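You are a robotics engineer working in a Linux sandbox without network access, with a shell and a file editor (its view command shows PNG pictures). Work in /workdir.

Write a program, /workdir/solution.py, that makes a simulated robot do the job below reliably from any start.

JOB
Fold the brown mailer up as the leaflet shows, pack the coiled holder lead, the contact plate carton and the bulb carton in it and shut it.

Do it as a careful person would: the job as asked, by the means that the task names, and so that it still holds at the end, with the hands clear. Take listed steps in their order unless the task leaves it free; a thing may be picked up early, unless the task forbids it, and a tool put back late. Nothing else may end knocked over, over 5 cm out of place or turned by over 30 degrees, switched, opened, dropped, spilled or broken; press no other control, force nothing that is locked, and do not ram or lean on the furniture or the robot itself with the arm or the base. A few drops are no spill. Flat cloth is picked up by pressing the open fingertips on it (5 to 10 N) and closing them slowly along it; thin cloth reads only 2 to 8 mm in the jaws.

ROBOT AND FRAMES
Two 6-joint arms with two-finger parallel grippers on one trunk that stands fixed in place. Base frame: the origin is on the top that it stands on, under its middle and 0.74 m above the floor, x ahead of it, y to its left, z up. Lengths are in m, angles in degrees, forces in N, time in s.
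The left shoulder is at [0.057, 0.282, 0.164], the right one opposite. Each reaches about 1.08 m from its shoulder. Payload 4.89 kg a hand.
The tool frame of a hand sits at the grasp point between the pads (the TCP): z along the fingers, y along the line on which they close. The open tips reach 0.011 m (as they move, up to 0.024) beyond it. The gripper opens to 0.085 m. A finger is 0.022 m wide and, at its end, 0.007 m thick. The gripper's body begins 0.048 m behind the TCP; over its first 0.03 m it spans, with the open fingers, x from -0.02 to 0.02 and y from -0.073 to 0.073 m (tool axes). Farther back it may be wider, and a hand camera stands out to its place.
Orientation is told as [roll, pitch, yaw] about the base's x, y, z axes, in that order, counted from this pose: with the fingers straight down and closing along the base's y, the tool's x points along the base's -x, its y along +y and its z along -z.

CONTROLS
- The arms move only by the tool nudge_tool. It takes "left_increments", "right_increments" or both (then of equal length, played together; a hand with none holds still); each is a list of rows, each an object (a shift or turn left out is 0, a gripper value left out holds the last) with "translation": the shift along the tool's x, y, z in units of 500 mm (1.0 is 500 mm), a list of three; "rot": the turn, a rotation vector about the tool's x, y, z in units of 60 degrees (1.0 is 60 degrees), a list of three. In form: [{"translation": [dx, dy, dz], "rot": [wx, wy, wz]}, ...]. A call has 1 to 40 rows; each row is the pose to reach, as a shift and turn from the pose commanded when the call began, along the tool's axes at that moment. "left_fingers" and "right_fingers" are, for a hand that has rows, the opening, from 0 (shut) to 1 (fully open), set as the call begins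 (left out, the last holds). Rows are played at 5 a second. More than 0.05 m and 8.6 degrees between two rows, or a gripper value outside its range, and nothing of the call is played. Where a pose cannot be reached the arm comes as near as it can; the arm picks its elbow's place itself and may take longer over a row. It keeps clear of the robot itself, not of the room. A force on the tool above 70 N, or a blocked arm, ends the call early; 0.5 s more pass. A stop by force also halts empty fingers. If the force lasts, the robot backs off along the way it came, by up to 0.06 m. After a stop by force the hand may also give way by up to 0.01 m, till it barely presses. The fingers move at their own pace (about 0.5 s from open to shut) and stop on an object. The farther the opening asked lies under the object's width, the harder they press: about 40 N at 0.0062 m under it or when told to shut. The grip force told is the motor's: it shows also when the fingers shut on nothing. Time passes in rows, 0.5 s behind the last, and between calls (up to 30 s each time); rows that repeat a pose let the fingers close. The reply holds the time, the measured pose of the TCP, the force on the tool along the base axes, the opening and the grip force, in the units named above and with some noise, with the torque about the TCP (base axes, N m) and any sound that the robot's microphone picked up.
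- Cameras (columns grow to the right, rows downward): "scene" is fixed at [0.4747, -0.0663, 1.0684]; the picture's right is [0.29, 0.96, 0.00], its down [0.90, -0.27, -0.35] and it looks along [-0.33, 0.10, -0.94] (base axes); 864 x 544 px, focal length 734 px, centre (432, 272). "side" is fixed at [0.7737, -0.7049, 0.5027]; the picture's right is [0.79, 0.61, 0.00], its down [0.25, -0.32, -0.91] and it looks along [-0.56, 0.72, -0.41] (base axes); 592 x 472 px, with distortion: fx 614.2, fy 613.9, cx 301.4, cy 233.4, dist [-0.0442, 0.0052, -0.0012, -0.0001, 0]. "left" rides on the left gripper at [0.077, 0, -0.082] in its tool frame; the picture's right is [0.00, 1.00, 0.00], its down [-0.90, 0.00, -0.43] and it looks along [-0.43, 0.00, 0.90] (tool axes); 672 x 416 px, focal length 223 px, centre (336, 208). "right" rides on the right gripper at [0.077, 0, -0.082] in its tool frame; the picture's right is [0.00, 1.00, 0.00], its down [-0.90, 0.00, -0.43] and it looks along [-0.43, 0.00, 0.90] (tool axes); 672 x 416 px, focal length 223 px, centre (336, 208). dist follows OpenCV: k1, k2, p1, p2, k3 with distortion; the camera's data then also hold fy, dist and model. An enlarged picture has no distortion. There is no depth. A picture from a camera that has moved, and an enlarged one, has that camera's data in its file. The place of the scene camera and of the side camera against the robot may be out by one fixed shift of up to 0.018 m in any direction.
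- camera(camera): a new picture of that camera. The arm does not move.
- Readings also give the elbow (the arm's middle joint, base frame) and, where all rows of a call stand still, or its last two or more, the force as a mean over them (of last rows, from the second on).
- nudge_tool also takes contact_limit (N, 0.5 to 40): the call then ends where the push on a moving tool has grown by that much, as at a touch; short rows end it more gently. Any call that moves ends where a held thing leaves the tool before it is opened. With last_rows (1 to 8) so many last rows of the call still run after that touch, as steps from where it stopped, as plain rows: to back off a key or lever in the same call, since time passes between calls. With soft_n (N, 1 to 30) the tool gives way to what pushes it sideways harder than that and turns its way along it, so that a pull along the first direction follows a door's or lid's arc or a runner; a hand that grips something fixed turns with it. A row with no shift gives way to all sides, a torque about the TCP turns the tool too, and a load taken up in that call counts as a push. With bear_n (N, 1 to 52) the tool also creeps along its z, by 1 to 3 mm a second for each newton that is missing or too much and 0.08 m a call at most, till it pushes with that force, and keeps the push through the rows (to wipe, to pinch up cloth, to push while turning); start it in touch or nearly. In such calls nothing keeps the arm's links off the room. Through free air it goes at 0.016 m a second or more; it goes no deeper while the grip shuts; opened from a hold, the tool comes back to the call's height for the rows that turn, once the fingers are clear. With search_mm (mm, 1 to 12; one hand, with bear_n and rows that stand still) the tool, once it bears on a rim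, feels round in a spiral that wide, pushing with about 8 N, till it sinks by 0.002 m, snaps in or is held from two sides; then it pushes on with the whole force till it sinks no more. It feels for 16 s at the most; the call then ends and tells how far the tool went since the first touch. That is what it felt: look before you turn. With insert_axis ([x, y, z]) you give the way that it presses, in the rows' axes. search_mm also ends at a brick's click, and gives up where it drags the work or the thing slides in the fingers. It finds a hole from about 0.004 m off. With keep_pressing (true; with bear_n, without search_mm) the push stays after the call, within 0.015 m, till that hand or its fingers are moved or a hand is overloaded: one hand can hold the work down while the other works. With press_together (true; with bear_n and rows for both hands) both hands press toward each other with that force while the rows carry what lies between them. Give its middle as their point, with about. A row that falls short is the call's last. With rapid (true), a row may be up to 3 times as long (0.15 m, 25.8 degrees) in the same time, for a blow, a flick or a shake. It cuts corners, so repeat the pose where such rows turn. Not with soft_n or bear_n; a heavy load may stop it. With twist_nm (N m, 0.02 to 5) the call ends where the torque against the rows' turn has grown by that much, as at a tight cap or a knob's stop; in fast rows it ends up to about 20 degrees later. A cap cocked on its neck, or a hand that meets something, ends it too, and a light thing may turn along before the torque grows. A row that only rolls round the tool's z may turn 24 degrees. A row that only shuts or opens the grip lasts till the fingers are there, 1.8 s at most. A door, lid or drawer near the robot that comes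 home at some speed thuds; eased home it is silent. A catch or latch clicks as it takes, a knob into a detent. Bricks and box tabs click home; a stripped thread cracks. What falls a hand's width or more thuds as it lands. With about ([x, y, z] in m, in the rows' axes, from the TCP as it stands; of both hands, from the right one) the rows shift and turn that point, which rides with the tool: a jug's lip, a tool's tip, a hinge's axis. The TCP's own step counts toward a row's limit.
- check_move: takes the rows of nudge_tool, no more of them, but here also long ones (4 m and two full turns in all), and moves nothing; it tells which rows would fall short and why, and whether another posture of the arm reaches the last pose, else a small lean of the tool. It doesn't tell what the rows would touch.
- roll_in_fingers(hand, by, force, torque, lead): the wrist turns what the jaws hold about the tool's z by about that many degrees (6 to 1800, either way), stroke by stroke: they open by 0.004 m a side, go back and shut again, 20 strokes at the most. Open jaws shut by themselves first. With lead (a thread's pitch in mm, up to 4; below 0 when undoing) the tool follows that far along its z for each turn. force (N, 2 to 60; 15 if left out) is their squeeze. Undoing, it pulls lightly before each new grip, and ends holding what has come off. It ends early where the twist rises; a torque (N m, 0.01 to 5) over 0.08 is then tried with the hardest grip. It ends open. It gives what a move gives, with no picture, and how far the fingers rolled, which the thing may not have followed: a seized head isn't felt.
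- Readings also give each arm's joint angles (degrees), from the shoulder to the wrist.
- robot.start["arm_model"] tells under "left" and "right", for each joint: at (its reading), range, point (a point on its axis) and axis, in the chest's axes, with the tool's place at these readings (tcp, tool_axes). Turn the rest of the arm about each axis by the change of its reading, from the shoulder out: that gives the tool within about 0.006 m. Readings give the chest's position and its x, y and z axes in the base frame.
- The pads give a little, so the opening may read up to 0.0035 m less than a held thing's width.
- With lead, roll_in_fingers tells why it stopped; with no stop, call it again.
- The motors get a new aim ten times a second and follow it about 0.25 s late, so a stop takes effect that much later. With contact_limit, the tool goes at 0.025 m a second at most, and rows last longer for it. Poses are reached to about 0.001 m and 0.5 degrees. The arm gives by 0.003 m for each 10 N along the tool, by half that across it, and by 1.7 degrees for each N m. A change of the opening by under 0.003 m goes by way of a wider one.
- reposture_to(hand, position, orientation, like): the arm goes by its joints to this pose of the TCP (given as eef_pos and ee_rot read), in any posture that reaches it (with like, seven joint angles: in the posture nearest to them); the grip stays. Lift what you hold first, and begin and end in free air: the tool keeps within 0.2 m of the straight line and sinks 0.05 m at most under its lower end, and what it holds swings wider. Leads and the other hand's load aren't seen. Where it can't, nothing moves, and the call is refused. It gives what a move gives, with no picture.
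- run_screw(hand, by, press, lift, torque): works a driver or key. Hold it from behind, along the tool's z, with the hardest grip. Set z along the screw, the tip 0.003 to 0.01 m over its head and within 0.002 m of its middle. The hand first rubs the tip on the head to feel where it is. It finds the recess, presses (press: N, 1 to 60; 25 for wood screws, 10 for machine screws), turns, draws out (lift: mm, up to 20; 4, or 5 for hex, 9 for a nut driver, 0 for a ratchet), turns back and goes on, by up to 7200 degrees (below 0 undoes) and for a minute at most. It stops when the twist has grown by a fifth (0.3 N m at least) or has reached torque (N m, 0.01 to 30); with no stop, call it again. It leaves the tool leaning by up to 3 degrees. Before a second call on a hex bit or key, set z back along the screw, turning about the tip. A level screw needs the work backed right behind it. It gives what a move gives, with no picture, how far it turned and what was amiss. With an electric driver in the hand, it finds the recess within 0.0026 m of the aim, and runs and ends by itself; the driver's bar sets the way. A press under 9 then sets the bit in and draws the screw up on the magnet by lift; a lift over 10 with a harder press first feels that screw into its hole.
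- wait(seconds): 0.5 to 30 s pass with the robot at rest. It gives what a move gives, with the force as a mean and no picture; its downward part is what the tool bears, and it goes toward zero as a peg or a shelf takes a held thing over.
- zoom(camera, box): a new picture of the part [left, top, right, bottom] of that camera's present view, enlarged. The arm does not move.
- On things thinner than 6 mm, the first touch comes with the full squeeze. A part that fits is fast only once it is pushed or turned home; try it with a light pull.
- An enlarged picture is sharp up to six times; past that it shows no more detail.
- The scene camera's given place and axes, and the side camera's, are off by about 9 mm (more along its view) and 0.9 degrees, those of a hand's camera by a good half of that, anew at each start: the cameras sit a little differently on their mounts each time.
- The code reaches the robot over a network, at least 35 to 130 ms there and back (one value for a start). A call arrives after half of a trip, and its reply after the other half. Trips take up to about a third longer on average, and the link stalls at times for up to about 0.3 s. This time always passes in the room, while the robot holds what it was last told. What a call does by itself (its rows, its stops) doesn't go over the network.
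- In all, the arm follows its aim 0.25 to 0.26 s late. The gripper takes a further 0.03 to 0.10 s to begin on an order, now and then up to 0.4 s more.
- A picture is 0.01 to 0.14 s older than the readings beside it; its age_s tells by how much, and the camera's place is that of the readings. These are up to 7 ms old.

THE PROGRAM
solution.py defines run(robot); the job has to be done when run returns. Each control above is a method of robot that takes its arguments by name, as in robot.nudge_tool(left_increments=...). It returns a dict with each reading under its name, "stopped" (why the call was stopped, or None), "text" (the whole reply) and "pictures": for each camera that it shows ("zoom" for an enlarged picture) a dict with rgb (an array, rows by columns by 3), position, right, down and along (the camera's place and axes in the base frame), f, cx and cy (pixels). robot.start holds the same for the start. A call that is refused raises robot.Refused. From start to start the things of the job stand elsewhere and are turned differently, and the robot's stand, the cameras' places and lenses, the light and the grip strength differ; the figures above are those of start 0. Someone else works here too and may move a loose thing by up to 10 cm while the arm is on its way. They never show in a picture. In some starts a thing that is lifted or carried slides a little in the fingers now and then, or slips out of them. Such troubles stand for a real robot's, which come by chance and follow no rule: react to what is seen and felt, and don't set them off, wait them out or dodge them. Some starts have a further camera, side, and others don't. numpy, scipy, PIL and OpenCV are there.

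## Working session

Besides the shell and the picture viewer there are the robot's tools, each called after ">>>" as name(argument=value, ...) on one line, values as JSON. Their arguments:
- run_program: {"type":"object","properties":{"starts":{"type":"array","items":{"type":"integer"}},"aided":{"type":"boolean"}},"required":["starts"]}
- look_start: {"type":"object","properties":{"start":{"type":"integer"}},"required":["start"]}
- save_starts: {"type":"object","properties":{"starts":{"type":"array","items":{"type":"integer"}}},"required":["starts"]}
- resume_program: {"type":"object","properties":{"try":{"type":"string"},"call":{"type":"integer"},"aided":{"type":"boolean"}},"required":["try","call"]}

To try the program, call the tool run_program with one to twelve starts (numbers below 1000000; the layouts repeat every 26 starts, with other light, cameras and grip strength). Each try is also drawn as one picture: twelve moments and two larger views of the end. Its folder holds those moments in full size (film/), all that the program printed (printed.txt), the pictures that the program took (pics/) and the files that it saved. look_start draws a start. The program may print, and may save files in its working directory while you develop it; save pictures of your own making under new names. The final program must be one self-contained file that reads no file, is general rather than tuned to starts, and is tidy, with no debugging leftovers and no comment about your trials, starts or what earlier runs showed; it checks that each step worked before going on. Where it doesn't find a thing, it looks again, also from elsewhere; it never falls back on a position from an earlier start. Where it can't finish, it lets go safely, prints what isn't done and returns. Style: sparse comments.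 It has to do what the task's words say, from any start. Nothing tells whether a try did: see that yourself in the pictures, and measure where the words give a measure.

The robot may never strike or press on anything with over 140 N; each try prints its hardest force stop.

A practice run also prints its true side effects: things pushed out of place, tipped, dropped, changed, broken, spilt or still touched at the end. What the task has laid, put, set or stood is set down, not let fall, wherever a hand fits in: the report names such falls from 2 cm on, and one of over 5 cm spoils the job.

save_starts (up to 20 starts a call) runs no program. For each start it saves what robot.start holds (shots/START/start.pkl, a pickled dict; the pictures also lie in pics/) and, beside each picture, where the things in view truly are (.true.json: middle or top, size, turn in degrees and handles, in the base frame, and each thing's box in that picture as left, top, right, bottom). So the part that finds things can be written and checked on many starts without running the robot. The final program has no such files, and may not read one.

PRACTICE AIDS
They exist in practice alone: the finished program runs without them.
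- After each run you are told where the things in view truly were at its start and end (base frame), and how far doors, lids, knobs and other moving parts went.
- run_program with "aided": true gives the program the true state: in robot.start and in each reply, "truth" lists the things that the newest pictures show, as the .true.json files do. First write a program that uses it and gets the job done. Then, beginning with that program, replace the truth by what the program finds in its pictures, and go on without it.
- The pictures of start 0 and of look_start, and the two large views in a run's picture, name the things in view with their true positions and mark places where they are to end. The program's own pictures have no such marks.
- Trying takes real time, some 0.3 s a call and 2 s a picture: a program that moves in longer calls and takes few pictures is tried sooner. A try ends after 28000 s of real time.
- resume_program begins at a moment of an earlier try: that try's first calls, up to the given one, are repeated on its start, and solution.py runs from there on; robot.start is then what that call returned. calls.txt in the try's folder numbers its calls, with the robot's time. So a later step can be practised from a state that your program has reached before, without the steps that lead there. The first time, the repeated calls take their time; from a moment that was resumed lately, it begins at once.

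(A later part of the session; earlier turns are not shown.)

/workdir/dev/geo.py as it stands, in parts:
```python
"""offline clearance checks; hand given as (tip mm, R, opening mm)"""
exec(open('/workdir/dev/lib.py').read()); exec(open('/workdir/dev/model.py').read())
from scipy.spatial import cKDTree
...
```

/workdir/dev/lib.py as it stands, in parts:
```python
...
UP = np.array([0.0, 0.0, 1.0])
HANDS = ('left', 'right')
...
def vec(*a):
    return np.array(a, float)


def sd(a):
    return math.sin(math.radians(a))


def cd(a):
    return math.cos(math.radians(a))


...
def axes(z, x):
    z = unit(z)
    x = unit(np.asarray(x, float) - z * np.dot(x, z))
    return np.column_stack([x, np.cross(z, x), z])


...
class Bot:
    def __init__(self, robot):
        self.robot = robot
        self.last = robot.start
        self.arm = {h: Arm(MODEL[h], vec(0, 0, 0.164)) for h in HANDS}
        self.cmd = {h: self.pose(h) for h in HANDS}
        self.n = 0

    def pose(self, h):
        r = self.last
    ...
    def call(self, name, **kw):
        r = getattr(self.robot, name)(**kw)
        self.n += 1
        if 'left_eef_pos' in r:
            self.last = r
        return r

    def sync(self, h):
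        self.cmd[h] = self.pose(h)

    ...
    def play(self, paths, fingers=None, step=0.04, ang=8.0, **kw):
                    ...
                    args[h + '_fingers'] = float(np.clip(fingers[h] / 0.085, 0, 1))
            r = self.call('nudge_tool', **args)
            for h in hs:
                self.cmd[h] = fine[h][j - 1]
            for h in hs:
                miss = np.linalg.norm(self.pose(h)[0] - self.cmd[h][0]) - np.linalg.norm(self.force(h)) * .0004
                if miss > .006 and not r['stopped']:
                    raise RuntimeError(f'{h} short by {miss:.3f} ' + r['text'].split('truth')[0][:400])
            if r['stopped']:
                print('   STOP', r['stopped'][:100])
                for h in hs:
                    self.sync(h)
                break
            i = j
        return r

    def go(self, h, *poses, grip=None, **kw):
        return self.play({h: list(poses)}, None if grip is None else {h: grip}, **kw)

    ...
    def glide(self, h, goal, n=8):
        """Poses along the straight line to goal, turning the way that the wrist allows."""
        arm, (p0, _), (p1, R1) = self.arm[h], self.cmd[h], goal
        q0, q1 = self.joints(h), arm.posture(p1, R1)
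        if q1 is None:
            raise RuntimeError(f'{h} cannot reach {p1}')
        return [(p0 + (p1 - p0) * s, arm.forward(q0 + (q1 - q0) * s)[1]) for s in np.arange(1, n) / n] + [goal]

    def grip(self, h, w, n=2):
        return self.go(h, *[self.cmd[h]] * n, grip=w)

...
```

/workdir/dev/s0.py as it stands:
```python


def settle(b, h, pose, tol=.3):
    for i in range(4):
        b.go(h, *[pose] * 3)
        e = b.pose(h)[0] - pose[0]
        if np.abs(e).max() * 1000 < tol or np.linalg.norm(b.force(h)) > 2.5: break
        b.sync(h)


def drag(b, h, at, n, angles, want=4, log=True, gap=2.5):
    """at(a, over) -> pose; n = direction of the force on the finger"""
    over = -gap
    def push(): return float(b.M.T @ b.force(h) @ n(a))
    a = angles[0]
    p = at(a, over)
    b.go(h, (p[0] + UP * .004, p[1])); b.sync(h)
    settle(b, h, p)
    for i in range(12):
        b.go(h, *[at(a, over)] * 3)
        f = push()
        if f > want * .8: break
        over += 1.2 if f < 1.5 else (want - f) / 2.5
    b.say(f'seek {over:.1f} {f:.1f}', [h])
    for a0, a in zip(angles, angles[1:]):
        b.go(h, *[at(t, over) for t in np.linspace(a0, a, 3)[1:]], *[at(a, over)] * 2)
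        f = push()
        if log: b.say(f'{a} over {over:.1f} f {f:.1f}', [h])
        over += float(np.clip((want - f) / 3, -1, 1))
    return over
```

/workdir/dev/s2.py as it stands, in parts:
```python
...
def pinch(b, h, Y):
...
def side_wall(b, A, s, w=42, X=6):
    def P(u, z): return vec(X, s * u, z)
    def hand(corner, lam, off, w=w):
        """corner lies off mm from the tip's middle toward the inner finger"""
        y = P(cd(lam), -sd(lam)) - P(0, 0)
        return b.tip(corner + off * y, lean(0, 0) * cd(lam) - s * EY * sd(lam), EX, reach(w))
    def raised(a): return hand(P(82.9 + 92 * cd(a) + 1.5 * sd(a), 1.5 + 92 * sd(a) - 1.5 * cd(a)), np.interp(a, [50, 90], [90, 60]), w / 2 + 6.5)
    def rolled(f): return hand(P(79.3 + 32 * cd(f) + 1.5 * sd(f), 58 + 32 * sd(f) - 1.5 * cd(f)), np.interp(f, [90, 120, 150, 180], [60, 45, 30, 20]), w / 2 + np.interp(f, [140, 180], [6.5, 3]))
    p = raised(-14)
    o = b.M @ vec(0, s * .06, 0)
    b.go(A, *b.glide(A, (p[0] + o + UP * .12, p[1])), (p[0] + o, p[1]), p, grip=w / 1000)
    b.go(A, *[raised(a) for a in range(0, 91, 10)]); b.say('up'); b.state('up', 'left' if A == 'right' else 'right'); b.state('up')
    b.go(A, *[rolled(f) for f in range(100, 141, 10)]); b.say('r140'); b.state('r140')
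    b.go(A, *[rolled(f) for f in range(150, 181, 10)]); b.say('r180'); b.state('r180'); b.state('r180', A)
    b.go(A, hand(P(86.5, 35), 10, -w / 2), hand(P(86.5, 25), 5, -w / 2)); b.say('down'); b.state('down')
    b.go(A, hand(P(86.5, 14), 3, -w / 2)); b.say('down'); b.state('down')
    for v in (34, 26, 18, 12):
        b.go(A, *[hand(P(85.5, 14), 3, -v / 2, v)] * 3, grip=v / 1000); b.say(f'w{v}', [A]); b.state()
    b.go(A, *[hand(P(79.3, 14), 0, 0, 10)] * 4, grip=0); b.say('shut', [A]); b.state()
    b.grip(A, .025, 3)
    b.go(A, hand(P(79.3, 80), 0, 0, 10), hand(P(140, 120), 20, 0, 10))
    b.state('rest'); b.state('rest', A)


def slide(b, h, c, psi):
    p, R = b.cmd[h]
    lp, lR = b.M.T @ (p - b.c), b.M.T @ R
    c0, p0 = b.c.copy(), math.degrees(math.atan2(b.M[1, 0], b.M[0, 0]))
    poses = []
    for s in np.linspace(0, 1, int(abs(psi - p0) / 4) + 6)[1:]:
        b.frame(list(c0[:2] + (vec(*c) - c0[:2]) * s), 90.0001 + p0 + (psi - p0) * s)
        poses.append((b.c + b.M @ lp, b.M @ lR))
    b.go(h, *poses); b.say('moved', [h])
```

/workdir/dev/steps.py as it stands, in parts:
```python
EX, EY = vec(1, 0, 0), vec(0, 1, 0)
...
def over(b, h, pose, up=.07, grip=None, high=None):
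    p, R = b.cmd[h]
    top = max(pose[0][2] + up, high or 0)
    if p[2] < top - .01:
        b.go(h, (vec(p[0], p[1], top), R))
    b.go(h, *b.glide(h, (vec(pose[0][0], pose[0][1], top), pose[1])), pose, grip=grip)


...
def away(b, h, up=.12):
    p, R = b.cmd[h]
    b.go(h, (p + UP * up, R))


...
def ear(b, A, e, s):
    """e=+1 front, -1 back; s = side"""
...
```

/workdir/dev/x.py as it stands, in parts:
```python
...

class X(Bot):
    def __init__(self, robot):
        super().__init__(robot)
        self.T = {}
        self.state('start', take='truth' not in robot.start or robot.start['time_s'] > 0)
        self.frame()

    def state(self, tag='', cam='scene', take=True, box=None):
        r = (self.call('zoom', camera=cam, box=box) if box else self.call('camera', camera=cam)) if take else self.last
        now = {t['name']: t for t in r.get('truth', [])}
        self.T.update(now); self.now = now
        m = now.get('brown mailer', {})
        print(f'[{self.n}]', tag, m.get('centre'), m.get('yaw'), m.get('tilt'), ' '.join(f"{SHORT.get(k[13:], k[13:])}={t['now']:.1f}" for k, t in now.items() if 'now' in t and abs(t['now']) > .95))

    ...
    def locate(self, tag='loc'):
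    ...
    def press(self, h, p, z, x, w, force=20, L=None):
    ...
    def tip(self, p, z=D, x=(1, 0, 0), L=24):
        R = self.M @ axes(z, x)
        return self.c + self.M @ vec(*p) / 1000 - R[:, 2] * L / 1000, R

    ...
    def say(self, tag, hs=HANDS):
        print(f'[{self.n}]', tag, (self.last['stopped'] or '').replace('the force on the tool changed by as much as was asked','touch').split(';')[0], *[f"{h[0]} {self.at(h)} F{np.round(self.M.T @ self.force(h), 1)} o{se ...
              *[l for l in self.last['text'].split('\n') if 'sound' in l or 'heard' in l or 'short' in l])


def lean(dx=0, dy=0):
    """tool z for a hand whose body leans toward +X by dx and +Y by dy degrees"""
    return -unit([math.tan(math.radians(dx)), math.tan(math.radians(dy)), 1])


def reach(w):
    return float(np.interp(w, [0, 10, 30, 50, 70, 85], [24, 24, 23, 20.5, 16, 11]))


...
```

```bash
cd /workdir
python3 - <<'E'
import re
s=open('dev/lib.py').read()
s=s.replace("""            if r['stopped']:
                print('   STOP', r['stopped'][:100])
                for h in hs:
                    self.sync(h)
                break
""","""            if r['stopped']:
                print('   STOP', r['stopped'][:70])
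                for h in HANDS:
                    self.sync(h)
                if 'held thing' not in r['stopped']:
                    break
                j = max(i + 1, min(j - 1, i + int(r['stopped'].split('row ')[1].split()[0]) - 1))
                fingers = None
""")
s=s.replace("        self.n += 1\n","        self.n += 1\n        for l in r['text'].split('\\n'):\n            if l.startswith('heard'): self.heard.append(l); print('   ', l)\n")
s=s.replace("        self.n = 0\n","        self.n = 0\n        self.heard = []\n")
open('dev/lib.py','w').write(s)
s=open('dev/s2.py').read()
a=s.index("    b.go(A, *[raised(a)"); e=s.index("def slide")
s=s[:a]+'''    b.go(A, *[raised(a) for a in range(0, 91, 10)], *[rolled(f) for f in range(100, 181, 10)])
    b.go(A, hand(P(86.5, 35), 10, -w / 2), hand(P(86.5, 25), 5, -w / 2), hand(P(86.5, 16), 3, -w / 2)); b.say('down'); b.state('down')
    for v in (30, 22, 14):
        b.go(A, *[hand(P(85.5, 16), 0, -v / 2, v)] * 3, grip=v / 1000)
    seat(b, A, s)


def seat(b, A, s):
    def hand(z): return b.tip((6, s * 79.6, z), D, EX)
    for v in (9.3, 8.3, 7):
        b.go(A, *[hand(16)] * 4, grip=v / 1000); b.say('squeeze', [A]); b.state()
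        b.go(A, *[hand(z) for z in (14, 12, 10, 8, 6, 5, 5)]); b.say('seat', [A]); b.state()
        if any('click' in l for l in b.heard): break
        b.grip(A, .013)
    b.heard.clear()
    b.grip(A, .014); b.go(A, hand(24)); b.grip(A, 0, 3)


'''+s[e:]
open('dev/s2.py','w').write(s)
E
cat > dev/e1.py <<'E'


def run(robot):
    b = X(robot)
    b.locate()
    A, s = 'right', -1
    for v in (30, 22, 14):
        b.go(A, *[b.tip((6, s * (85.5 - v / 2), 16), D, EX)] * 3, grip=v / 1000)
    seat(b, A, s)
    b.grip('left', .03); away(b, 'left', .2)
    b.go('left', *b.glide('left', (vec(.45, .25, .22), b.cmd['left'][1])))
    slide(b, 'right', (.29, 0), -60)
    b.locate()
    ear(b, 'left', -1, 1)
    ear(b, 'left', 1, 1)
    side_wall(b, 'left', 1)
E
dev/mk.sh lib.py model.py x.py s0.py steps.py s2.py e1.py
```

```text
built
```

>>> resume_program(try="035_start8", call=103, aided=true)

```text
start 8: the program crashed; ended at 229 s after 17 calls; force stops 0; side effects: kit box left side is still touched; kit box left inner is still touched; picture: runs/038_start8/film.png
truly, at the start (base frame, m): brown mailer middle [0.217, -0.008, 0.002], turned 94.0 degrees; coiled holder lead middle [0.235, -0.31, 0.009], turned 139.0 degrees; brown mailer inside top [0.213, -0.008, 0.003], turned 94.0 degrees; contact plate carton middle [0.072, 0.213, 0.01], turned 41.0 degrees; bulb carton middle [0.227, 0.257, 0.014], turned 71.0 degrees; brown mailer left front ear middle [0.302, -0.104, 0.002], turned to -0.0 degrees (shut 90.0, open 0.0); brown mailer front wall middle [0.296, -0.002, 0.002], turned to 0.0 degrees (shut 90.0, open 0.0)
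truly, at the end (base frame, m): brown mailer middle [0.29, -0.001, 0.002], turned 129.0 degrees; coiled holder lead middle [0.235, -0.31, 0.009], turned 139.0 degrees; brown mailer inside top [0.287, -0.004, 0.003], turned 129.0 degrees; contact plate carton middle [0.072, 0.213, 0.01], turned 41.0 degrees; bulb carton middle [0.227, 0.257, 0.014], turned 71.0 degrees; brown mailer left wall top middle [0.34, -0.063, 0.057], turned to 81.8 degrees (shut 90.0, open 0.0); brown mailer left inner wall middle [0.338, -0.061, 0.031], turned to 98.7 degrees (shut 90.0, open 0.0); brown mailer left outer wall middle [0.343, -0.066, 0.029], turned to 89.7 degrees (shut 90.0, open 0.0); brown mailer left front ear middle [0.363, -0.045, 0.028], turned to 89.5 degrees (shut 90.0, open 0.0); brown mailer left back ear middle [0.315, -0.084, 0.03], turned to 89.4 degrees (shut 90.0, open 0.0); brown mailer left lid wing middle [0.299, -0.113, 0.106], turned to 1.4 degrees (shut 90.0, open 0.0); brown mailer front wall middle [0.33, 0.032, 0.029], turned to 89.6 degrees (shut 90.0, open 0.0); brown mailer back wall middle [0.247, -0.036, 0.029], turned to 83.1 degrees (shut 90.0, open 0.0); brown mailer lid middle [0.24, -0.042, 0.106], turned to 0.2 degrees (shut 90.0, open 0.0); brown mailer tuck flap middle [0.233, -0.047, 0.179], turned to 0.0 degrees (shut 90.0, open 0.0); brown mailer right front ear middle [0.267, 0.112, 0.028], turned to -7.1 degrees (shut 90.0, open 0.0)
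truly, parts that move: brown mailer left front ear turns from 90 (shut) to 0 (open) degrees: -0 at the start, -0 to 97.7 on the way, 89.5 at the end; brown mailer front wall turns from 90 (shut) to 0 (open) degrees: 0 at the start, 0 to 89.7 on the way, 89.6 at the end; brown mailer left inner wall turns from 90 (shut) to 0 (open) degrees: 57.1 at the start, 57.1 to 109.9 on the way, 98.7 at the end; brown mailer left outer wall turns from 90 (shut) to 0 (open) degrees: 90 at the start, 88.6 to 90.1 on the way, 89.7 at the end; brown mailer left wall top turns from 90 (shut) to 0 (open) degrees: 85.9 at the start, 70.1 to 87.8 on the way, 81.8 at the end; brown mailer left back ear turns from 90 (shut) to 0 (open) degrees: 93.9 at the start, 89.4 to 93.9 on the way, 89.4 at the end; brown mailer right front ear turns from 90 (shut) to 0 (open) degrees: -7.1 at the start, -7.1 to -7.1 on the way, -7.1 at the end; brown mailer back wall turns from 90 (shut) to 0 (open) degrees: 82.6 at the start, 82.6 to 83.2 on the way, 83.1 at the end
[1] start [0.289, 0.0, 0.002] 150.0 0 li=57.1 lo=90.0 lt=85.9 lfe=97.6 lbe=93.7 F=89.6 rfe=-7.1 B=82.6 lw=1.4
[2] loc [0.289, 0.0, 0.002] 150.0 0 li=57.1 lo=89.9 lt=85.9 lfe=97.5 lbe=93.6 F=89.6 rfe=-7.1 B=82.7 lw=1.4
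    at 0.2894 -0.0004 59.9
[6] squeeze  r [  6.9 -80.   16.4] F[-0.9 -1.1  7. ] o9.0
[7]  [0.289, 0.0, 0.002] 150.0 0 li=109.9 lo=90.1 lt=70.2 lfe=89.6 lbe=89.6 F=89.7 rfe=-7.1 lw=1.4 B=83.2
    heard: click
   STOP stopped in row 6 (right hand): the held thing left the tool; the comma
[9] seat  r [  5.8 -80.1   5.8] F[ 0.3 -1.8  2.3] o9.1
[10]  [0.29, 0.0, 0.002] 150.0 0 li=98.6 lo=89.6 lfe=89.5 lt=81.7 lbe=89.4 F=89.6 rfe=-7.1 B=83.2 lw=1.4 rbe=-6.6
Traceback (most recent call last):
  File "solution.py", line 550, in run
    slide(b, 'right', (.29, 0), -60)
    ~~~~~^^^^^^^^^^^^^^^^^^^^^^^^^^^
  File "solution.py", line 538, in slide
    b.go(h, *poses); b.say('moved', [h])
    ~~~~^^^^^^^^^^^
  File "solution.py", line 170, in go
    return self.play({h: list(poses)}, None if grip is None else {h: grip}, **kw)
           ~~~~~~~~~^^^^^^^^^^^^^^^^^^^^^^^^^^^^^^^^^^^^^^^^^^^^^^^^^^^^^^^^^^^^^
  File "solution.py", line 157, in play
    raise RuntimeError(f'{h} short by {miss:.3f} ' + r['text'].split('truth')[0][:400])
RuntimeError: right short by 0.121 time_s: 229.3
left_eef_pos: [0.451, 0.25, 0.2188]
left_ee_rot: [-0.4, -0.3, -30.1]
left_force: [0.7, -0.7, 0.1]
left_moment: [-0.01, 0.01, 0.01]
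left_opening: 0.03
left_grip_force: 0.1
left_joint angles: [4.9, -9.3, 0.0, 117.5, 108.3, 89.5, -25.2]
left_elbow: [-0.0092, 0.4222, 0.5845]
right_eef_pos: [0.3449, -0.0595, 0.0483]
right_ee_rot: [-0.1, 0.1, -140.7]
right_force: [-1.2, 1.1, 0.6]
right_mom
```

```bash
cd /workdir
python3 - <<'E'
s=open('dev/s2.py').read()
s=s.replace("    b.grip(A, .014); b.go(A, hand(24)); b.grip(A, 0, 3)\n","    b.grip(A, .02); b.go(A, hand(80))\n")
s+='''

def wing(b, A, s, w=36, last=13, z=100):
    X0 = -63
    def hand(u, X, lam, off, w=w):
        y = vec(-cd(lam), -s * sd(lam), 0)
        return b.tip(vec(X0 + X, s * u, z) + off * y, vec(sd(lam), -s * cd(lam), 0), UP, reach(w))
    def rolled(t):
        d, give = np.interp(t, [45, 90], [37, 27]), np.interp(t, [-20, 0, 30, 60, 80], [0, 8, 12, 6, 0])
        return hand(72.3 + d * cd(t) + 1.5 * sd(t), give + d * sd(t) - 1.5 * cd(t), np.interp(t, [0, 30, 60, 90], [40, 30, 20, 12]), w / 2 + np.interp(t, [50, 90], [6.5, 3]))
    p = rolled(-25)
    o = b.M @ vec(0, s * .06, 0)
    b.go(A, (b.cmd[A][0] + o * 1.3 + UP * .02, b.cmd[A][1]))
    b.go(A, *b.glide(A, (p[0] + o, p[1])), p, grip=w / 1000)
    for lo in (0, 30, 60):
        b.go(A, *[rolled(t) for t in range(lo, lo + 31, 10)]); b.say(f'w{lo + 30}', [A]); b.state()
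    b.go(A, hand(55, -4, 6, -w / 2), hand(40, -4, 2, -w / 2), hand(22, -4, 0, -w / 2)); b.say('in', [A]); b.state()
    for v in (28, 20, last):
        b.go(A, *[hand(22, -2, 0, -v / 2, v)] * 3, grip=v / 1000)
    b.say('shut', [A]); b.state()
    b.go(A, *[hand(22, -4, 0, -14, 28)] * 2, grip=.028)
    b.go(A, hand(60, -4, 0, -14, 28), hand(140, -4, 0, -14, 28))
    b.state('rest'); b.state('rest', A)
'''
open('dev/s2.py','w').write(s)
E
cat > dev/e1.py <<'E'


def run(robot):
    b = X(robot)
    b.locate()
    A, s = 'right', -1
    b.grip(A, .02); b.go(A, b.tip((6, -79.6, 80), D, EX))
    wing(b, A, s)
    b.go(A, *b.glide(A, (vec(.5, -.3, .2), axes(D, (0, -1, 0)))))
    slide(b, 'left', (.29, 0), -62)
    b.grip('left', .03); away(b, 'left', .1)
    b.go('left', *b.glide('left', (vec(.48, .15, .2), b.cmd['left'][1])))
    over(b, A, b.tip((14, -79.6, 28), D, EX), grip=.035, high=.25)
    b.sync(A)
    b.go(A, *[b.tip((14, -79.6, 26), D, EX)] * 4, grip=0); b.say('hold')
    b.locate()
E
dev/mk.sh lib.py model.py x.py s0.py steps.py s2.py e1.py
```

```text
built
```

>>> resume_program(try="038_start8", call=113, aided=true)

```text
start 8: the program ran to its end; ended at 265 s after 31 calls; force stops 0; side effects: kit box left dust is still touched; kit box left side is still touched; kit box left inner is still touched; picture: runs/039_start8/film.png
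truly, at the start (base frame, m): brown mailer middle [0.217, -0.008, 0.002], turned 94.0 degrees; coiled holder lead middle [0.235, -0.31, 0.009], turned 139.0 degrees; brown mailer inside top [0.213, -0.008, 0.003], turned 94.0 degrees; contact plate carton middle [0.072, 0.213, 0.01], turned 41.0 degrees; bulb carton middle [0.227, 0.257, 0.014], turned 71.0 degrees; brown mailer left front ear middle [0.302, -0.104, 0.002], turned to -0.0 degrees (shut 90.0, open 0.0); brown mailer front wall middle [0.296, -0.002, 0.002], turned to 0.0 degrees (shut 90.0, open 0.0)
truly, at the end (base frame, m): brown mailer middle [0.29, 0.002, 0.005], turned 29.0 degrees; coiled holder lead middle [0.235, -0.31, 0.009], turned 139.0 degrees; brown mailer inside top [0.288, 0.005, 0.007], turned 29.0 degrees; contact plate carton middle [0.072, 0.213, 0.01], turned 41.0 degrees; bulb carton middle [0.227, 0.257, 0.014], turned 71.0 degrees; brown mailer left wall top middle [0.218, -0.033, 0.061], turned to 80.8 degrees (shut 90.0, open 0.0); brown mailer left front ear middle [0.233, -0.06, 0.034], turned to 89.5 degrees (shut 90.0, open 0.0); brown mailer left inner wall middle [0.222, -0.033, 0.035], turned to 99.7 degrees (shut 90.0, open 0.0); brown mailer left outer wall middle [0.216, -0.036, 0.033], turned to 89.9 degrees (shut 90.0, open 0.0); brown mailer left back ear middle [0.203, -0.006, 0.032], turned to 89.5 degrees (shut 90.0, open 0.0); brown mailer left lid wing middle [0.205, 0.006, 0.106], turned to 89.5 degrees (shut 90.0, open 0.0); brown mailer front wall middle [0.314, -0.041, 0.037], turned to 89.8 degrees (shut 90.0, open 0.0); brown mailer back wall middle [0.263, 0.052, 0.029], turned to 82.2 degrees (shut 90.0, open 0.0); brown mailer lid middle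 [0.259, 0.058, 0.105], turned to 10.5 degrees (shut 90.0, open 0.0); brown mailer tuck flap middle [0.258, 0.06, 0.179], turned to 0.0 degrees (shut 90.0, open 0.0); brown mailer right lid wing middle [0.34, 0.103, 0.106], turned to 0.1 degrees (shut 90.0, open 0.0)
truly, parts that move: brown mailer left front ear turns from 90 (shut) to 0 (open) degrees: -0 at the start, -0 to 97.7 on the way, 89.5 at the end; brown mailer front wall turns from 90 (shut) to 0 (open) degrees: 0 at the start, 0 to 91.4 on the way, 89.8 at the end; brown mailer left inner wall turns from 90 (shut) to 0 (open) degrees: 57.1 at the start, 57.1 to 109.9 on the way, 99.7 at the end; brown mailer left outer wall turns from 90 (shut) to 0 (open) degrees: 90 at the start, 88.6 to 90.1 on the way, 89.9 at the end; brown mailer left wall top turns from 90 (shut) to 0 (open) degrees: 85.9 at the start, 70.1 to 87.8 on the way, 80.8 at the end; brown mailer left back ear turns from 90 (shut) to 0 (open) degrees: 93.9 at the start, 89.4 to 93.9 on the way, 89.5 at the end; brown mailer right front ear turns from 90 (shut) to 0 (open) degrees: -7.1 at the start, -7.1 to -7 on the way, -7 at the end; brown mailer back wall turns from 90 (shut) to 0 (open) degrees: 82.6 at the start, 82 to 91.4 on the way, 82.2 at the end
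[1] start [0.29, 0.0, 0.002] 150.0 0 li=98.6 lo=89.6 lfe=89.5 lt=81.7 lbe=89.4 F=89.6 rfe=-7.1 B=83.2 lw=1.4 rbe=-6.6
[2] loc [0.29, 0.0, 0.002] 150.0 0 li=98.6 lo=89.6 lfe=89.5 lt=81.7 lbe=89.4 F=89.6 rfe=-7.1 B=83.2 lw=1.4 rbe=-6.6
    at 0.2896 -0.0002 59.97
[7] w30  r [-53.2 -91.1  99.8] F[-2.2 -1.5  1.5] o36.7
[8]  [0.29, 0.001, 0.003] 150.0 1 lw=18.9 F=90.9 rfe=-7.1 lt=81.1 lbe=89.5 lo=89.6 li=98.0 B=91.4 lid=5.0
[9] w60  r [-50.  -81.9  99.2] F[-1.4 -3.5  0.4] o36.7
[10]  [0.289, 0.0, 0.003] 150.0 2 lw=41.3 F=91.4 rfe=-7.1 lt=81.1 lbe=89.5 lo=89.6 li=98.0 lid=4.3 B=91.4 lfe=89.5
[11] w90  r [-54.9 -69.9  99.6] F[-0.3 -4.7 -0.6] o36.8
[12]  [0.287, 0.0, 0.003] 149.0 1 lw=71.7 F=90.9 rfe=-7.1 lt=81.1 lbe=89.5 lo=89.6 li=98.0 lid=1.0 lfe=89.5 B=91.4
[13] in  r [-48.5 -20.2  99.2] F[0.6 0.5 0.9] o36.8
[14]  [0.289, 0.0, 0.002] 150.0 0 lw=132.8 F=89.4 rfe=-7.0 lt=81.1 lbe=89.4 B=83.4 li=98.1 lo=89.5 lfe=89.4
[17] shut  r [-57.8 -21.8  99.9] F[ 0.4 -0.  -0.3] o11.9
[18]  [0.29, 0.0, 0.002] 150.0 0 lw=170.2 lid=1.2 F=89.5 rfe=-7.0 lt=81.1 lbe=89.4 B=83.8 li=98.1 lo=89.5 lfe=89.4
[21] rest [0.29, 0.0, 0.002] 150.0 0 F=89.7 rfe=-7.0 lw=92.5 lt=81.0 lbe=89.9 B=82.0 lo=89.5 li=98.2 rbe=-6.6 lfe=89.4
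[22] rest [0.29, 0.0, 0.002] 150.0 0 F=89.7 rfe=-7.0 lw=92.4 lt=81.0 lbe=89.9 B=82.0 lo=89.5 li=98.2 rbe=-6.6
[24] moved  l [51.4 45.5 26.7] F[ 0.3 -2.1  0.5] o2.8
[30] hold  l [-43.1 238.  175.8] F[-0.2  1.8  0.2] o29.9 r [ 13.2 -79.1  29.7] F[ 0.  -1.3 17. ] o9.3
[31] loc [0.29, 0.002, 0.005] 29.0 4 lt=80.8 lfe=89.5 li=99.7 lo=89.9 lbe=89.5 lw=89.5 F=89.8 B=82.2 lid=10.5
    at 0.2899 0.002 -61.11
```

```bash
cd /workdir
cat > dev/e1.py <<'E'


def run(robot):
    b = X(robot)
    b.locate()
    pinch(b, 'right', -45)
    b.locate()
    ear(b, 'left', -1, 1)
    ear(b, 'left', 1, 1)
    side_wall(b, 'left', 1)
    wing(b, 'left', 1, last=11.5)
    b.go('left', *b.glide('left', (vec(.45, .25, .2), axes(D, (0, 1, 0)))))
    slide(b, 'right', (.28, 0), 0)
    b.grip('right', .03); away(b, 'right', .1)
    b.go('right', *b.glide('right', (vec(.45, -.25, .2), b.cmd['right'][1])))
    b.locate()
E
dev/mk.sh lib.py model.py x.py s0.py steps.py s2.py e1.py
```

```text
built
```

>>> resume_program(try="039_start8", call=140, aided=true)

```text
start 8: the program ran to its end; ended at 364 s after 59 calls; force stops 0; side effects: none; picture: runs/040_start8/film.png
truly, at the start (base frame, m): brown mailer middle [0.217, -0.008, 0.002], turned 94.0 degrees; coiled holder lead middle [0.235, -0.31, 0.009], turned 139.0 degrees; brown mailer inside top [0.213, -0.008, 0.003], turned 94.0 degrees; contact plate carton middle [0.072, 0.213, 0.01], turned 41.0 degrees; bulb carton middle [0.227, 0.257, 0.014], turned 71.0 degrees; brown mailer left front ear middle [0.302, -0.104, 0.002], turned to -0.0 degrees (shut 90.0, open 0.0); brown mailer front wall middle [0.296, -0.002, 0.002], turned to 0.0 degrees (shut 90.0, open 0.0)
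truly, at the end (base frame, m): brown mailer middle [0.279, 0.0, 0.002], turned 90.0 degrees; coiled holder lead middle [0.235, -0.31, 0.009], turned 139.0 degrees; brown mailer inside top [0.275, 0.0, 0.003], turned 90.0 degrees; contact plate carton middle [0.072, 0.213, 0.01], turned 41.0 degrees; bulb carton middle [0.227, 0.257, 0.014], turned 71.0 degrees; brown mailer left wall top middle [0.279, -0.081, 0.057], turned to 80.8 degrees (shut 90.0, open 0.0); brown mailer right wall top middle [0.279, 0.08, 0.057], turned to 79.7 degrees (shut 90.0, open 0.0); brown mailer left outer wall middle [0.279, -0.084, 0.029], turned to 89.6 degrees (shut 90.0, open 0.0); brown mailer right outer wall middle [0.279, 0.083, 0.029], turned to 89.6 degrees (shut 90.0, open 0.0); brown mailer left lid wing middle [0.234, -0.072, 0.108], turned to 91.9 degrees (shut 90.0, open 0.0); brown mailer right lid wing middle [0.235, 0.071, 0.108], turned to 92.6 degrees (shut 90.0, open 0.0); brown mailer left inner wall middle [0.279, -0.077, 0.031], turned to 98.4 degrees (shut 90.0, open 0.0); brown mailer right inner wall middle [0.279, 0.076, 0.031], turned to 99.4 degrees (shut 90.0, open 0.0); brown mailer right back ear middle [0.247, 0.08, 0.03], turned to 89.8 degrees (shut 90.0, open 0.0); brown mailer front wall middle [0.331, 0.0, 0.029], turned to 90.2 degrees (shut 90.0, open 0.0); brown mailer tuck flap middle [0.206, 0.0, 0.179], turned to 0.0 degrees (shut 90.0, open 0.0)
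truly, parts that move: brown mailer left front ear turns from 90 (shut) to 0 (open) degrees: -0 at the start, -0 to 89.6 on the way, 89.5 at the end; brown mailer front wall turns from 90 (shut) to 0 (open) degrees: 0 at the start, 0 to 91.4 on the way, 90.2 at the end; brown mailer left inner wall turns from 90 (shut) to 0 (open) degrees: 98.6 at the start, 97.9 to 98.6 on the way, 98.4 at the end; brown mailer left outer wall turns from 90 (shut) to 0 (open) degrees: 89.6 at the start, 89.5 to 89.6 on the way, 89.6 at the end; brown mailer left wall top turns from 90 (shut) to 0 (open) degrees: 81.7 at the start, 80.8 to 81.7 on the way, 80.8 at the end; brown mailer left back ear turns from 90 (shut) to 0 (open) degrees: 89.4 at the start, 89.4 to 89.9 on the way, 89.8 at the end; brown mailer right front ear turns from 90 (shut) to 0 (open) degrees: -7.1 at the start, -7.1 to 171.4 on the way, 89.4 at the end; brown mailer right outer wall turns from 90 (shut) to 0 (open) degrees: 0.5 at the start, 0.3 to 91 on the way, 89.6 at the end
fe=-7.0
    at 0.2914 -0.001 -61.88
[10] ear [0.291, -0.001, 0.002] 28.0 0 rbe=166.6 lfe=89.5 F=90.1 lt=80.9 li=98.2 lo=89.6 B=82.4 rw=-3.7 rfe=-7.0
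[14] rest [0.291, 0.0, 0.002] 28.0 0 lfe=89.5 F=90.0 lt=80.9 li=98.2 lo=89.6 rbe=99.2 rw=-1.3 rfe=-7.0
[17] ear [0.291, 0.0, 0.002] 28.0 0 rfe=171.3 lfe=89.5 F=90.0 lt=80.9 li=98.2 rbe=99.2 lo=89.6 B=82.4
[21] rest [0.291, -0.001, 0.002] 28.0 0 lfe=89.5 F=90.0 lt=80.9 li=98.2 lo=89.5 rfe=101.4 rbe=99.2 lw=92.1
[24] down  l [ 4.9 66.2 14. ] F[-0.6 -0.6  2.2] o41.9 r [ 50.8 -44.1  27.9] F[-0.  -1.1  9.7] o2.8
[25] down [0.291, 0.0, 0.002] 28.0 0 ri=57.2 ro=90.5 rt=85.6 rfe=99.1 rbe=95.1 lfe=89.5 F=90.0 lt=80.9 li=98.2 lo=89.5 B=82.7
   STOP stopped in row 3 (left hand): the held thing left the tool; the comman
[30] squeeze  l [ 6.  79.6 15.9] F[-0.6  0.2  1.3] o9.0
[31]  [0.291, -0.001, 0.002] 28.0 0 ri=110.4 ro=90.0 rt=69.6 rfe=89.5 rbe=89.5 lfe=89.4 F=90.0 lt=80.9 li=98.2 lo=89.5 rw=-1.3
    heard: click
[32] seat  l [ 6.8 79.8 10.7] F[-1.3 -1.8 14.4] o9.0 heard: click
[33]  [0.291, -0.001, 0.002] 28.0 0 ri=99.9 ro=89.7 rfe=89.5 rt=80.5 rbe=89.4 lfe=89.4 F=90.1 lt=80.9 li=98.2 lo=89.5 B=82.8
[38] w30  l [-55.   92.5 100.6] F[-1.5  0.9  0.9] o35.5
[39]  [0.291, -0.001, 0.003] 28.0 1 rw=17.2 lfe=89.5 F=91.0 lt=80.9 li=98.2 lo=89.6 rt=79.9 rbe=89.5 lw=92.1 ro=89.6 ri=99.2
[40] w60  l [-50.5  82.4 100. ] F[-2.3  3.1  1. ] o36.0
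[41]  [0.29, -0.001, 0.003] 28.0 2 rw=40.1 lfe=89.5 F=91.4 lt=80.9 li=98.2 lo=89.6 rt=79.9 rbe=89.5 ro=89.6 ri=99.2 lw=92.1
[42] w90  l [-55.8  70.2  99.8] F[1.4 4.3 0.5] o36.0
[43]  [0.288, -0.001, 0.003] 29.0 1 rw=68.7 lfe=89.5 F=91.3 lt=80.9 li=98.2 lo=89.6 rt=79.9 rbe=89.5 ro=89.6 ri=99.2 lid=1.8
[44] in  l [-48.8  20.1  99.9] F[ 0.9 -0.  -0.3] o36.0
[45]  [0.29, 0.0, 0.002] 29.0 0 rw=151.7 lid=-2.1 lfe=89.5 F=90.0 lt=80.8 li=98.4 lo=89.6 rt=79.8 rbe=89.5 B=90.5 ri=99.4
[48] shut  l [-58.8  22.1  99.8] F[-0.3  0.1 -0.3] o11.0
[49]  [0.291, 0.0, 0.002] 28.0 0 rw=171.1 lfe=89.5 F=89.9 lt=80.8 li=98.4 lo=89.5 rt=79.8 rbe=89.4 B=84.4
[52] rest [0.291, -0.001, 0.002] 28.0 0 lfe=89.5 F=90.1 lt=80.8 li=98.4 lo=89.6 rw=92.7 rt=79.8 rbe=89.8 lw=91.9 B=82.2 ro=89.6
[53] rest [0.291, -0.001, 0.002] 28.0 0 lfe=89.5 F=90.1 lt=80.8 li=98.4 lo=89.6 rw=92.7 rt=79.8 rbe=89.8 lw=91.9 B=82.2 ro=89.6
[55] moved  r [ 50.9 -44.2  28. ] F[ 0.6 -0.2  2.9] o3.1
[59] loc [0.279, 0.0, 0.002] 90.0 0 lt=80.8 rt=79.7 lfe=89.5 lo=89.6 ro=89.6 lw=91.9 rw=92.6 li=98.4 ri=99.4 rbe=89.8 F=90.2
    at 0.2792 -0.0003 0.05
```

```bash
cd /workdir
cat > dev/s3.py <<'E'


def steady(b, h, s):
    z, x = lean(0, s * 18), s * EY
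    L = reach(60)
    over(b, h, b.tip((5, s * 88, 64), z, x, L), grip=.06, high=.14)
    b.sync(h)
    b.press(h, (5, s * 88, 57), z, x, 60, 18)


def tuck(b, A, top=100, Y=10):
    x = EY
    T = vec(-72, Y, 156)
    def at(t, back=0, w=0):
        d = vec(cd(98 - t), 0, sd(98 - t))
        return b.tip(T + (16 + back) * d, -d, x)
    def first(up): return b.tip(T + vec(-4, 0, 16 + up), lean(5, 0), x)
    b.go(A, *b.glide(A, first(55)), first(0), grip=.045)
    b.grip(A, 0, 4); b.say('pinch'); b.state()
    b.go(A, *[at(t) for t in range(20, top + 1, 10)], at(top)); b.say('rolled'); b.state()
    b.go(A, *[at(t) for t in (85, 70, 60)]); b.grip(A, .03)
    b.go(A, at(60, 50)); b.state('rest')


def shut(b, A, Y=10, last=27):
    H = vec(-56, Y, 56.3)
    def at(beta, tilt, w, r=82, dz=0):
        P = H + r * vec(cd(beta), 0, sd(beta)) + 1.5 * vec(-sd(beta), 0, cd(beta))
        return b.tip(P + w / 2 * vec(cd(tilt), 0, -sd(tilt)) + dz * UP, lean(tilt, 0), EY, reach(w))
    b.go(A, at(108, 8, 80, 88, 65), at(108, 8, 80, 90), grip=.08)
    b.go(A, *[at(t, np.interp(t, [30, 60, 100], [30, 12, 8]), 80, np.interp(t, [60, 100], [82, 88])) for t in range(100, 29, -10)]); b.say('b30'); b.state()
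    for w in (65, 52, 42, 34, last):
        b.go(A, *[at(30, 30, w)] * 3, grip=w / 1000); b.say(f'w{w}', [A]); b.state()
    b.go(A, *[at(t, 60 - t, last) for t in (26, 22, 18, 16)]); b.say('in'); b.state()
    b.go(A, at(15, 30, 34), at(14, 10, 34), at(13, -5, 34), grip=.034); b.state()
    b.go(A, *[at(t, -5, 34) for t in (8, 4, 1, 0, -1, -1)]); b.say('down'); b.state()
    b.call('wait', seconds=20)
    b.go(A, at(10, -5, 34), at(10, -5, 34, dz=60)); b.state('rest')
E
cat > dev/e1.py <<'E'


def run(robot):
    b = X(robot)
    b.locate()
    steady(b, 'right', -1)
    b.state()
    tuck(b, 'left')
    shut(b, 'left')
    away(b, 'right', .1)
    b.call('wait', seconds=10); b.state('end'); b.state('end', 'left')
E
dev/mk.sh lib.py model.py x.py s0.py steps.py s2.py s3.py e1.py
python3 - <<'E'
s=open('/workdir/dev/x.py').read()
s=s.replace("""if 'now' in t and abs(t['now']) > .95))""","""if 'now' in t and abs(t['now']) > .95 and k[13:] not in self.quiet))""").replace("class X(Bot):\n","class X(Bot):\n    quiet = [a + c for a in ('left ', 'right ') for c in ('outer wall', 'inner wall', 'wall top', 'front ear', 'back ear')]\n")
open('/workdir/dev/x.py','w').write(s)
E
dev/mk.sh lib.py model.py x.py s0.py steps.py s2.py s3.py e1.py
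```

```text
built
built
```

>>> resume_program(try="040_start8", call=199, aided=true)

```text
start 8: the program ran to its end; ended at 436 s after 43 calls; force stops 0; side effects: none; picture: runs/041_start8/film.png
truly, at the start (base frame, m): brown mailer middle [0.217, -0.008, 0.002], turned 94.0 degrees; coiled holder lead middle [0.235, -0.31, 0.009], turned 139.0 degrees; brown mailer inside top [0.213, -0.008, 0.003], turned 94.0 degrees; contact plate carton middle [0.072, 0.213, 0.01], turned 41.0 degrees; bulb carton middle [0.227, 0.257, 0.014], turned 71.0 degrees; brown mailer left front ear middle [0.302, -0.104, 0.002], turned to -0.0 degrees (shut 90.0, open 0.0); brown mailer front wall middle [0.296, -0.002, 0.002], turned to 0.0 degrees (shut 90.0, open 0.0)
truly, at the end (base frame, m): brown mailer middle [0.273, 0.002, 0.002], turned 93.0 degrees; coiled holder lead middle [0.235, -0.31, 0.009], turned 139.0 degrees; contact plate carton middle [0.072, 0.213, 0.01], turned 41.0 degrees; bulb carton middle [0.227, 0.257, 0.014], turned 71.0 degrees; brown mailer tuck flap middle [0.309, 0.003, 0.135], turned to -21.6 degrees (shut 90.0, open 0.0); brown mailer lid middle [0.256, 0.001, 0.086], turned to 60.7 degrees (shut 90.0, open 0.0); brown mailer left lid wing middle [0.272, -0.07, 0.07], turned to 91.9 degrees (shut 90.0, open 0.0); brown mailer left wall top middle [0.277, -0.079, 0.057], turned to 80.9 degrees (shut 90.0, open 0.0); brown mailer right lid wing middle [0.264, 0.072, 0.07], turned to 92.5 degrees (shut 90.0, open 0.0); brown mailer front wall middle [0.324, 0.004, 0.029], turned to 90.5 degrees (shut 90.0, open 0.0); brown mailer right wall top middle [0.269, 0.082, 0.057], turned to 79.6 degrees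 (shut 90.0, open 0.0); brown mailer left inner wall middle [0.277, -0.075, 0.031], turned to 98.3 degrees (shut 90.0, open 0.0); brown mailer left outer wall middle [0.278, -0.082, 0.029], turned to 89.6 degrees (shut 90.0, open 0.0); brown mailer left back ear middle [0.245, -0.08, 0.03], turned to 89.6 degrees (shut 90.0, open 0.0); brown mailer right front ear middle [0.297, 0.083, 0.027], turned to 89.5 degrees (shut 90.0, open 0.0); brown mailer right inner wall middle [0.269, 0.078, 0.031], turned to 99.5 degrees (shut 90.0, open 0.0)
truly, parts that move: brown mailer left front ear turns from 90 (shut) to 0 (open) degrees: -0 at the start, -0 to 90 on the way, 90 at the end; brown mailer front wall turns from 90 (shut) to 0 (open) degrees: 0 at the start, 0 to 91.4 on the way, 90.5 at the end; brown mailer right lid wing turns from 90 (shut) to 0 (open) degrees: 0.1 at the start, -3.7 to 171.1 on the way, 92.5 at the end; brown mailer right inner wall turns from 90 (shut) to 0 (open) degrees: 0.2 at the start, 0.1 to 110.4 on the way, 99.5 at the end; brown mailer right back ear turns from 90 (shut) to 0 (open) degrees: -6.6 at the start, -6.6 to 166.6 on the way, 89.8 at the end; brown mailer right wall top turns from 90 (shut) to 0 (open) degrees: 0.2 at the start, 0.2 to 87.1 on the way, 79.6 at the end; brown mailer right outer wall turns from 90 (shut) to 0 (open) degrees: 0.4 at the start, 0.3 to 91 on the way, 89.6 at the end; brown mailer right front ear turns from 90 (shut) to 0 (open) degrees: -7 at the start, -7 to 171.4 on the way, 89.5 at the end
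[1] start [0.279, 0.0, 0.002] 90.0 0 lw=91.9 rw=92.6
[2] loc [0.279, 0.0, 0.002] 90.0 0 lw=91.9 rw=92.6
    at 0.279 -0.0003 0.0
    press right 6.1 [-1.4 -1.3 15.9] [  6.  -87.7  56.1]
[7]  [0.279, 0.0, 0.002] 90.0 0 lw=91.9 F=90.2 B=82.4 lid=1.1
[9] pinch  l [-75.2  10.6 171.9] F[ 1.7 -0.1  0. ] o2.9 r [  6.  -85.7  50.5] F[-2.2 -1.4 16.3] o61.1
[10]  [0.279, 0.001, 0.002] 90.0 0 tuck flap=14.6 lw=91.9 lid=-3.0 rw=92.5 F=90.2 B=82.5
[11] rolled  l [-56.7  11.2 154.1] F[ 1.9 -1.6  0.3] o2.9 r [  5.9 -85.4  50.5] F[-1.6 -0.6 18.2] o61.1
[12]  [0.279, 0.001, 0.002] 90.0 0 tuck flap=100.5 lid=-1.9 lw=91.9 rw=92.5 F=90.2 B=82.5
[16] rest [0.279, 0.001, 0.002] 90.0 0 lw=91.9 tuck flap=50.7 F=90.2 B=82.5 lid=-1.4 rw=92.5
[18] b30  l [42.1 11.7 69.3] F[-0.6  1.9  1.6] o80.3 r [  6.  -85.5  50.5] F[-1.2 -0.3 16.1] o61.1
[19]  [0.279, 0.001, 0.002] 90.0 0 tuck flap=50.3 lw=91.9 F=90.2 lid=55.0 rw=92.5
[20] w65  l [37.5 11.3 76. ] F[-0.5 -0.5  2.1] o66.0
[21]  [0.28, 0.001, 0.002] 90.0 0 tuck flap=50.2 lw=91.9 lid=55.2 F=90.2 rw=92.5
[22] w52  l [31.6 11.4 83.6] F[-4.4  1.4  5.3] o58.0
[23]  [0.28, 0.001, 0.002] 90.0 0 tuck flap=59.9 lw=91.9 lid=51.0 F=90.2 rw=92.5
[24] w42  l [28.  11.4 87.9] F[-5.3  0.9  7.2] o56.3
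[25]  [0.28, 0.001, 0.002] 90.0 0 tuck flap=64.9 lw=91.9 lid=47.2 rw=92.5 F=90.2
[26] w34  l [25.1 11.3 91.2] F[-4.8 -0.2  8. ] o55.3
[27]  [0.28, 0.001, 0.002] 90.0 0 tuck flap=68.4 lw=91.9 lid=44.3 rw=92.5 F=90.2
[28] w27  l [23.  11.3 93.4] F[-3.6  2.2  9.2] o54.4
[29]  [0.28, 0.001, 0.002] 90.0 0 tuck flap=70.4 lw=91.9 lid=42.5 rw=92.5 F=90.2
[30] in  l [30.9 11.4 73.8] F[-1.3 -2.3 10.8] o55.3 r [  6.3 -85.6  50.5] F[-0.6  0.2 15.6] o61.1
[31]  [0.28, 0.001, 0.002] 90.0 0 tuck flap=68.8 lw=91.9 lid=57.4 F=90.5 rw=92.5
[33]  [0.272, 0.001, 0.002] 93.0 0 tuck flap=-50.5 lw=91.9 lid=85.6 F=90.5 rw=92.5
[34] down  l [43.  11.4 57.4] F[2.1 2.1 3.3] o32.7 r [  4.3 -85.9  49.9] F[-5.3 -1.8 15.9] o61.1
[35]  [0.272, 0.001, 0.002] 93.0 0 tuck flap=-64.0 lw=91.9 F=90.5 lid=97.9
   STOP stopped in row 3 (left hand): the held thing left the tool; the comman
[39] rest [0.273, 0.002, 0.002] 93.0 0 tuck flap=-21.6 lw=91.9 lid=60.7 F=90.5 rw=92.5 B=83.3
[42] end [0.273, 0.002, 0.002] 93.0 0 tuck flap=-21.6 lid=60.7 lw=91.9 rw=92.5 F=90.5
[43] end [0.273, 0.002, 0.002] 93.0 0 tuck flap=-21.6 lid=60.7 lw=91.9 rw=92.5 F=90.5 B=83.3
```

```bash
cd /workdir
python3 - <<'E'
s=open('dev/s3.py').read()
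s=s[:s.index('def shut')]+'''def shut(b, A, Y=10, top=114, w=33, rho=25):
    def d(a): return vec(cd(a), 0, sd(a))
    def at(beta, tilt, w, a, Hx=-51, dz=0):
        P = vec(Hx, Y, 56.5) + (100.6 - a) * d(beta) + 1.5 * d(beta + 90)
        return b.tip(P + w / 2 * d(-tilt) + dz * UP, lean(tilt, 0), EY, reach(w))
    def clamp(beta, t):
        Q = rho * d(-t) + 1.5 * d(90 - t) - 1.5 * d(90)
        a = math.sqrt(w * w - Q[2] ** 2) - Q[0]
        return beta, math.degrees(math.asin(-Q[2] / w)) - beta, w, a, np.interp(t, [80, 110], [-51, -56])
    b.go(A, at(112, 8, 80, 12, dz=65), at(112, 8, 80, 10), grip=.08)
    b.go(A, *[at(t, np.interp(t, [34, 80], [-10, 8]), 80, 12) for t in range(104, 33, -10)]); b.say('b34'); b.state()
    for v in (65, 50, w):
        b.go(A, *[at(34, -10, v, 12)] * 2, grip=v / 1000)
    b.say('narrow', [A]); b.state()
    for ts in ((50, 60, 70), (80, 90), (100, 107, top)):
        b.go(A, *[at(*clamp(34, t)) for t in ts]); b.say(f't{ts[-1]}', [A]); b.state()
    b.go(A, *[at(*clamp(t, top)) for t in (30, 26, 22, 19)]); b.say('in'); b.state()
    a = clamp(19, top)[3]
    b.go(A, at(18, 25, 42, a, -54), at(17, 10, 42, a, -54), at(16, -6, 42, a, -54), grip=.042); b.state()
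    b.go(A, *[at(t, -6, 42, a, -54) for t in (12, 8, 4, 1, 0, -1, -1)]); b.say('down'); b.state()
    b.call('wait', seconds=20)
    b.go(A, at(10, -6, 42, a, -54), at(10, -6, 42, a, -54, 60)); b.state('rest')
'''
open('dev/s3.py','w').write(s)
E
cat > dev/e1.py <<'E'


def run(robot):
    b = X(robot)
    b.locate()
    shut(b, 'left')
    away(b, 'right', .1)
    b.call('wait', seconds=10); b.state('end'); b.state('end', 'left')
E
dev/mk.sh lib.py model.py x.py s0.py steps.py s2.py s3.py e1.py
```

```text
built
```

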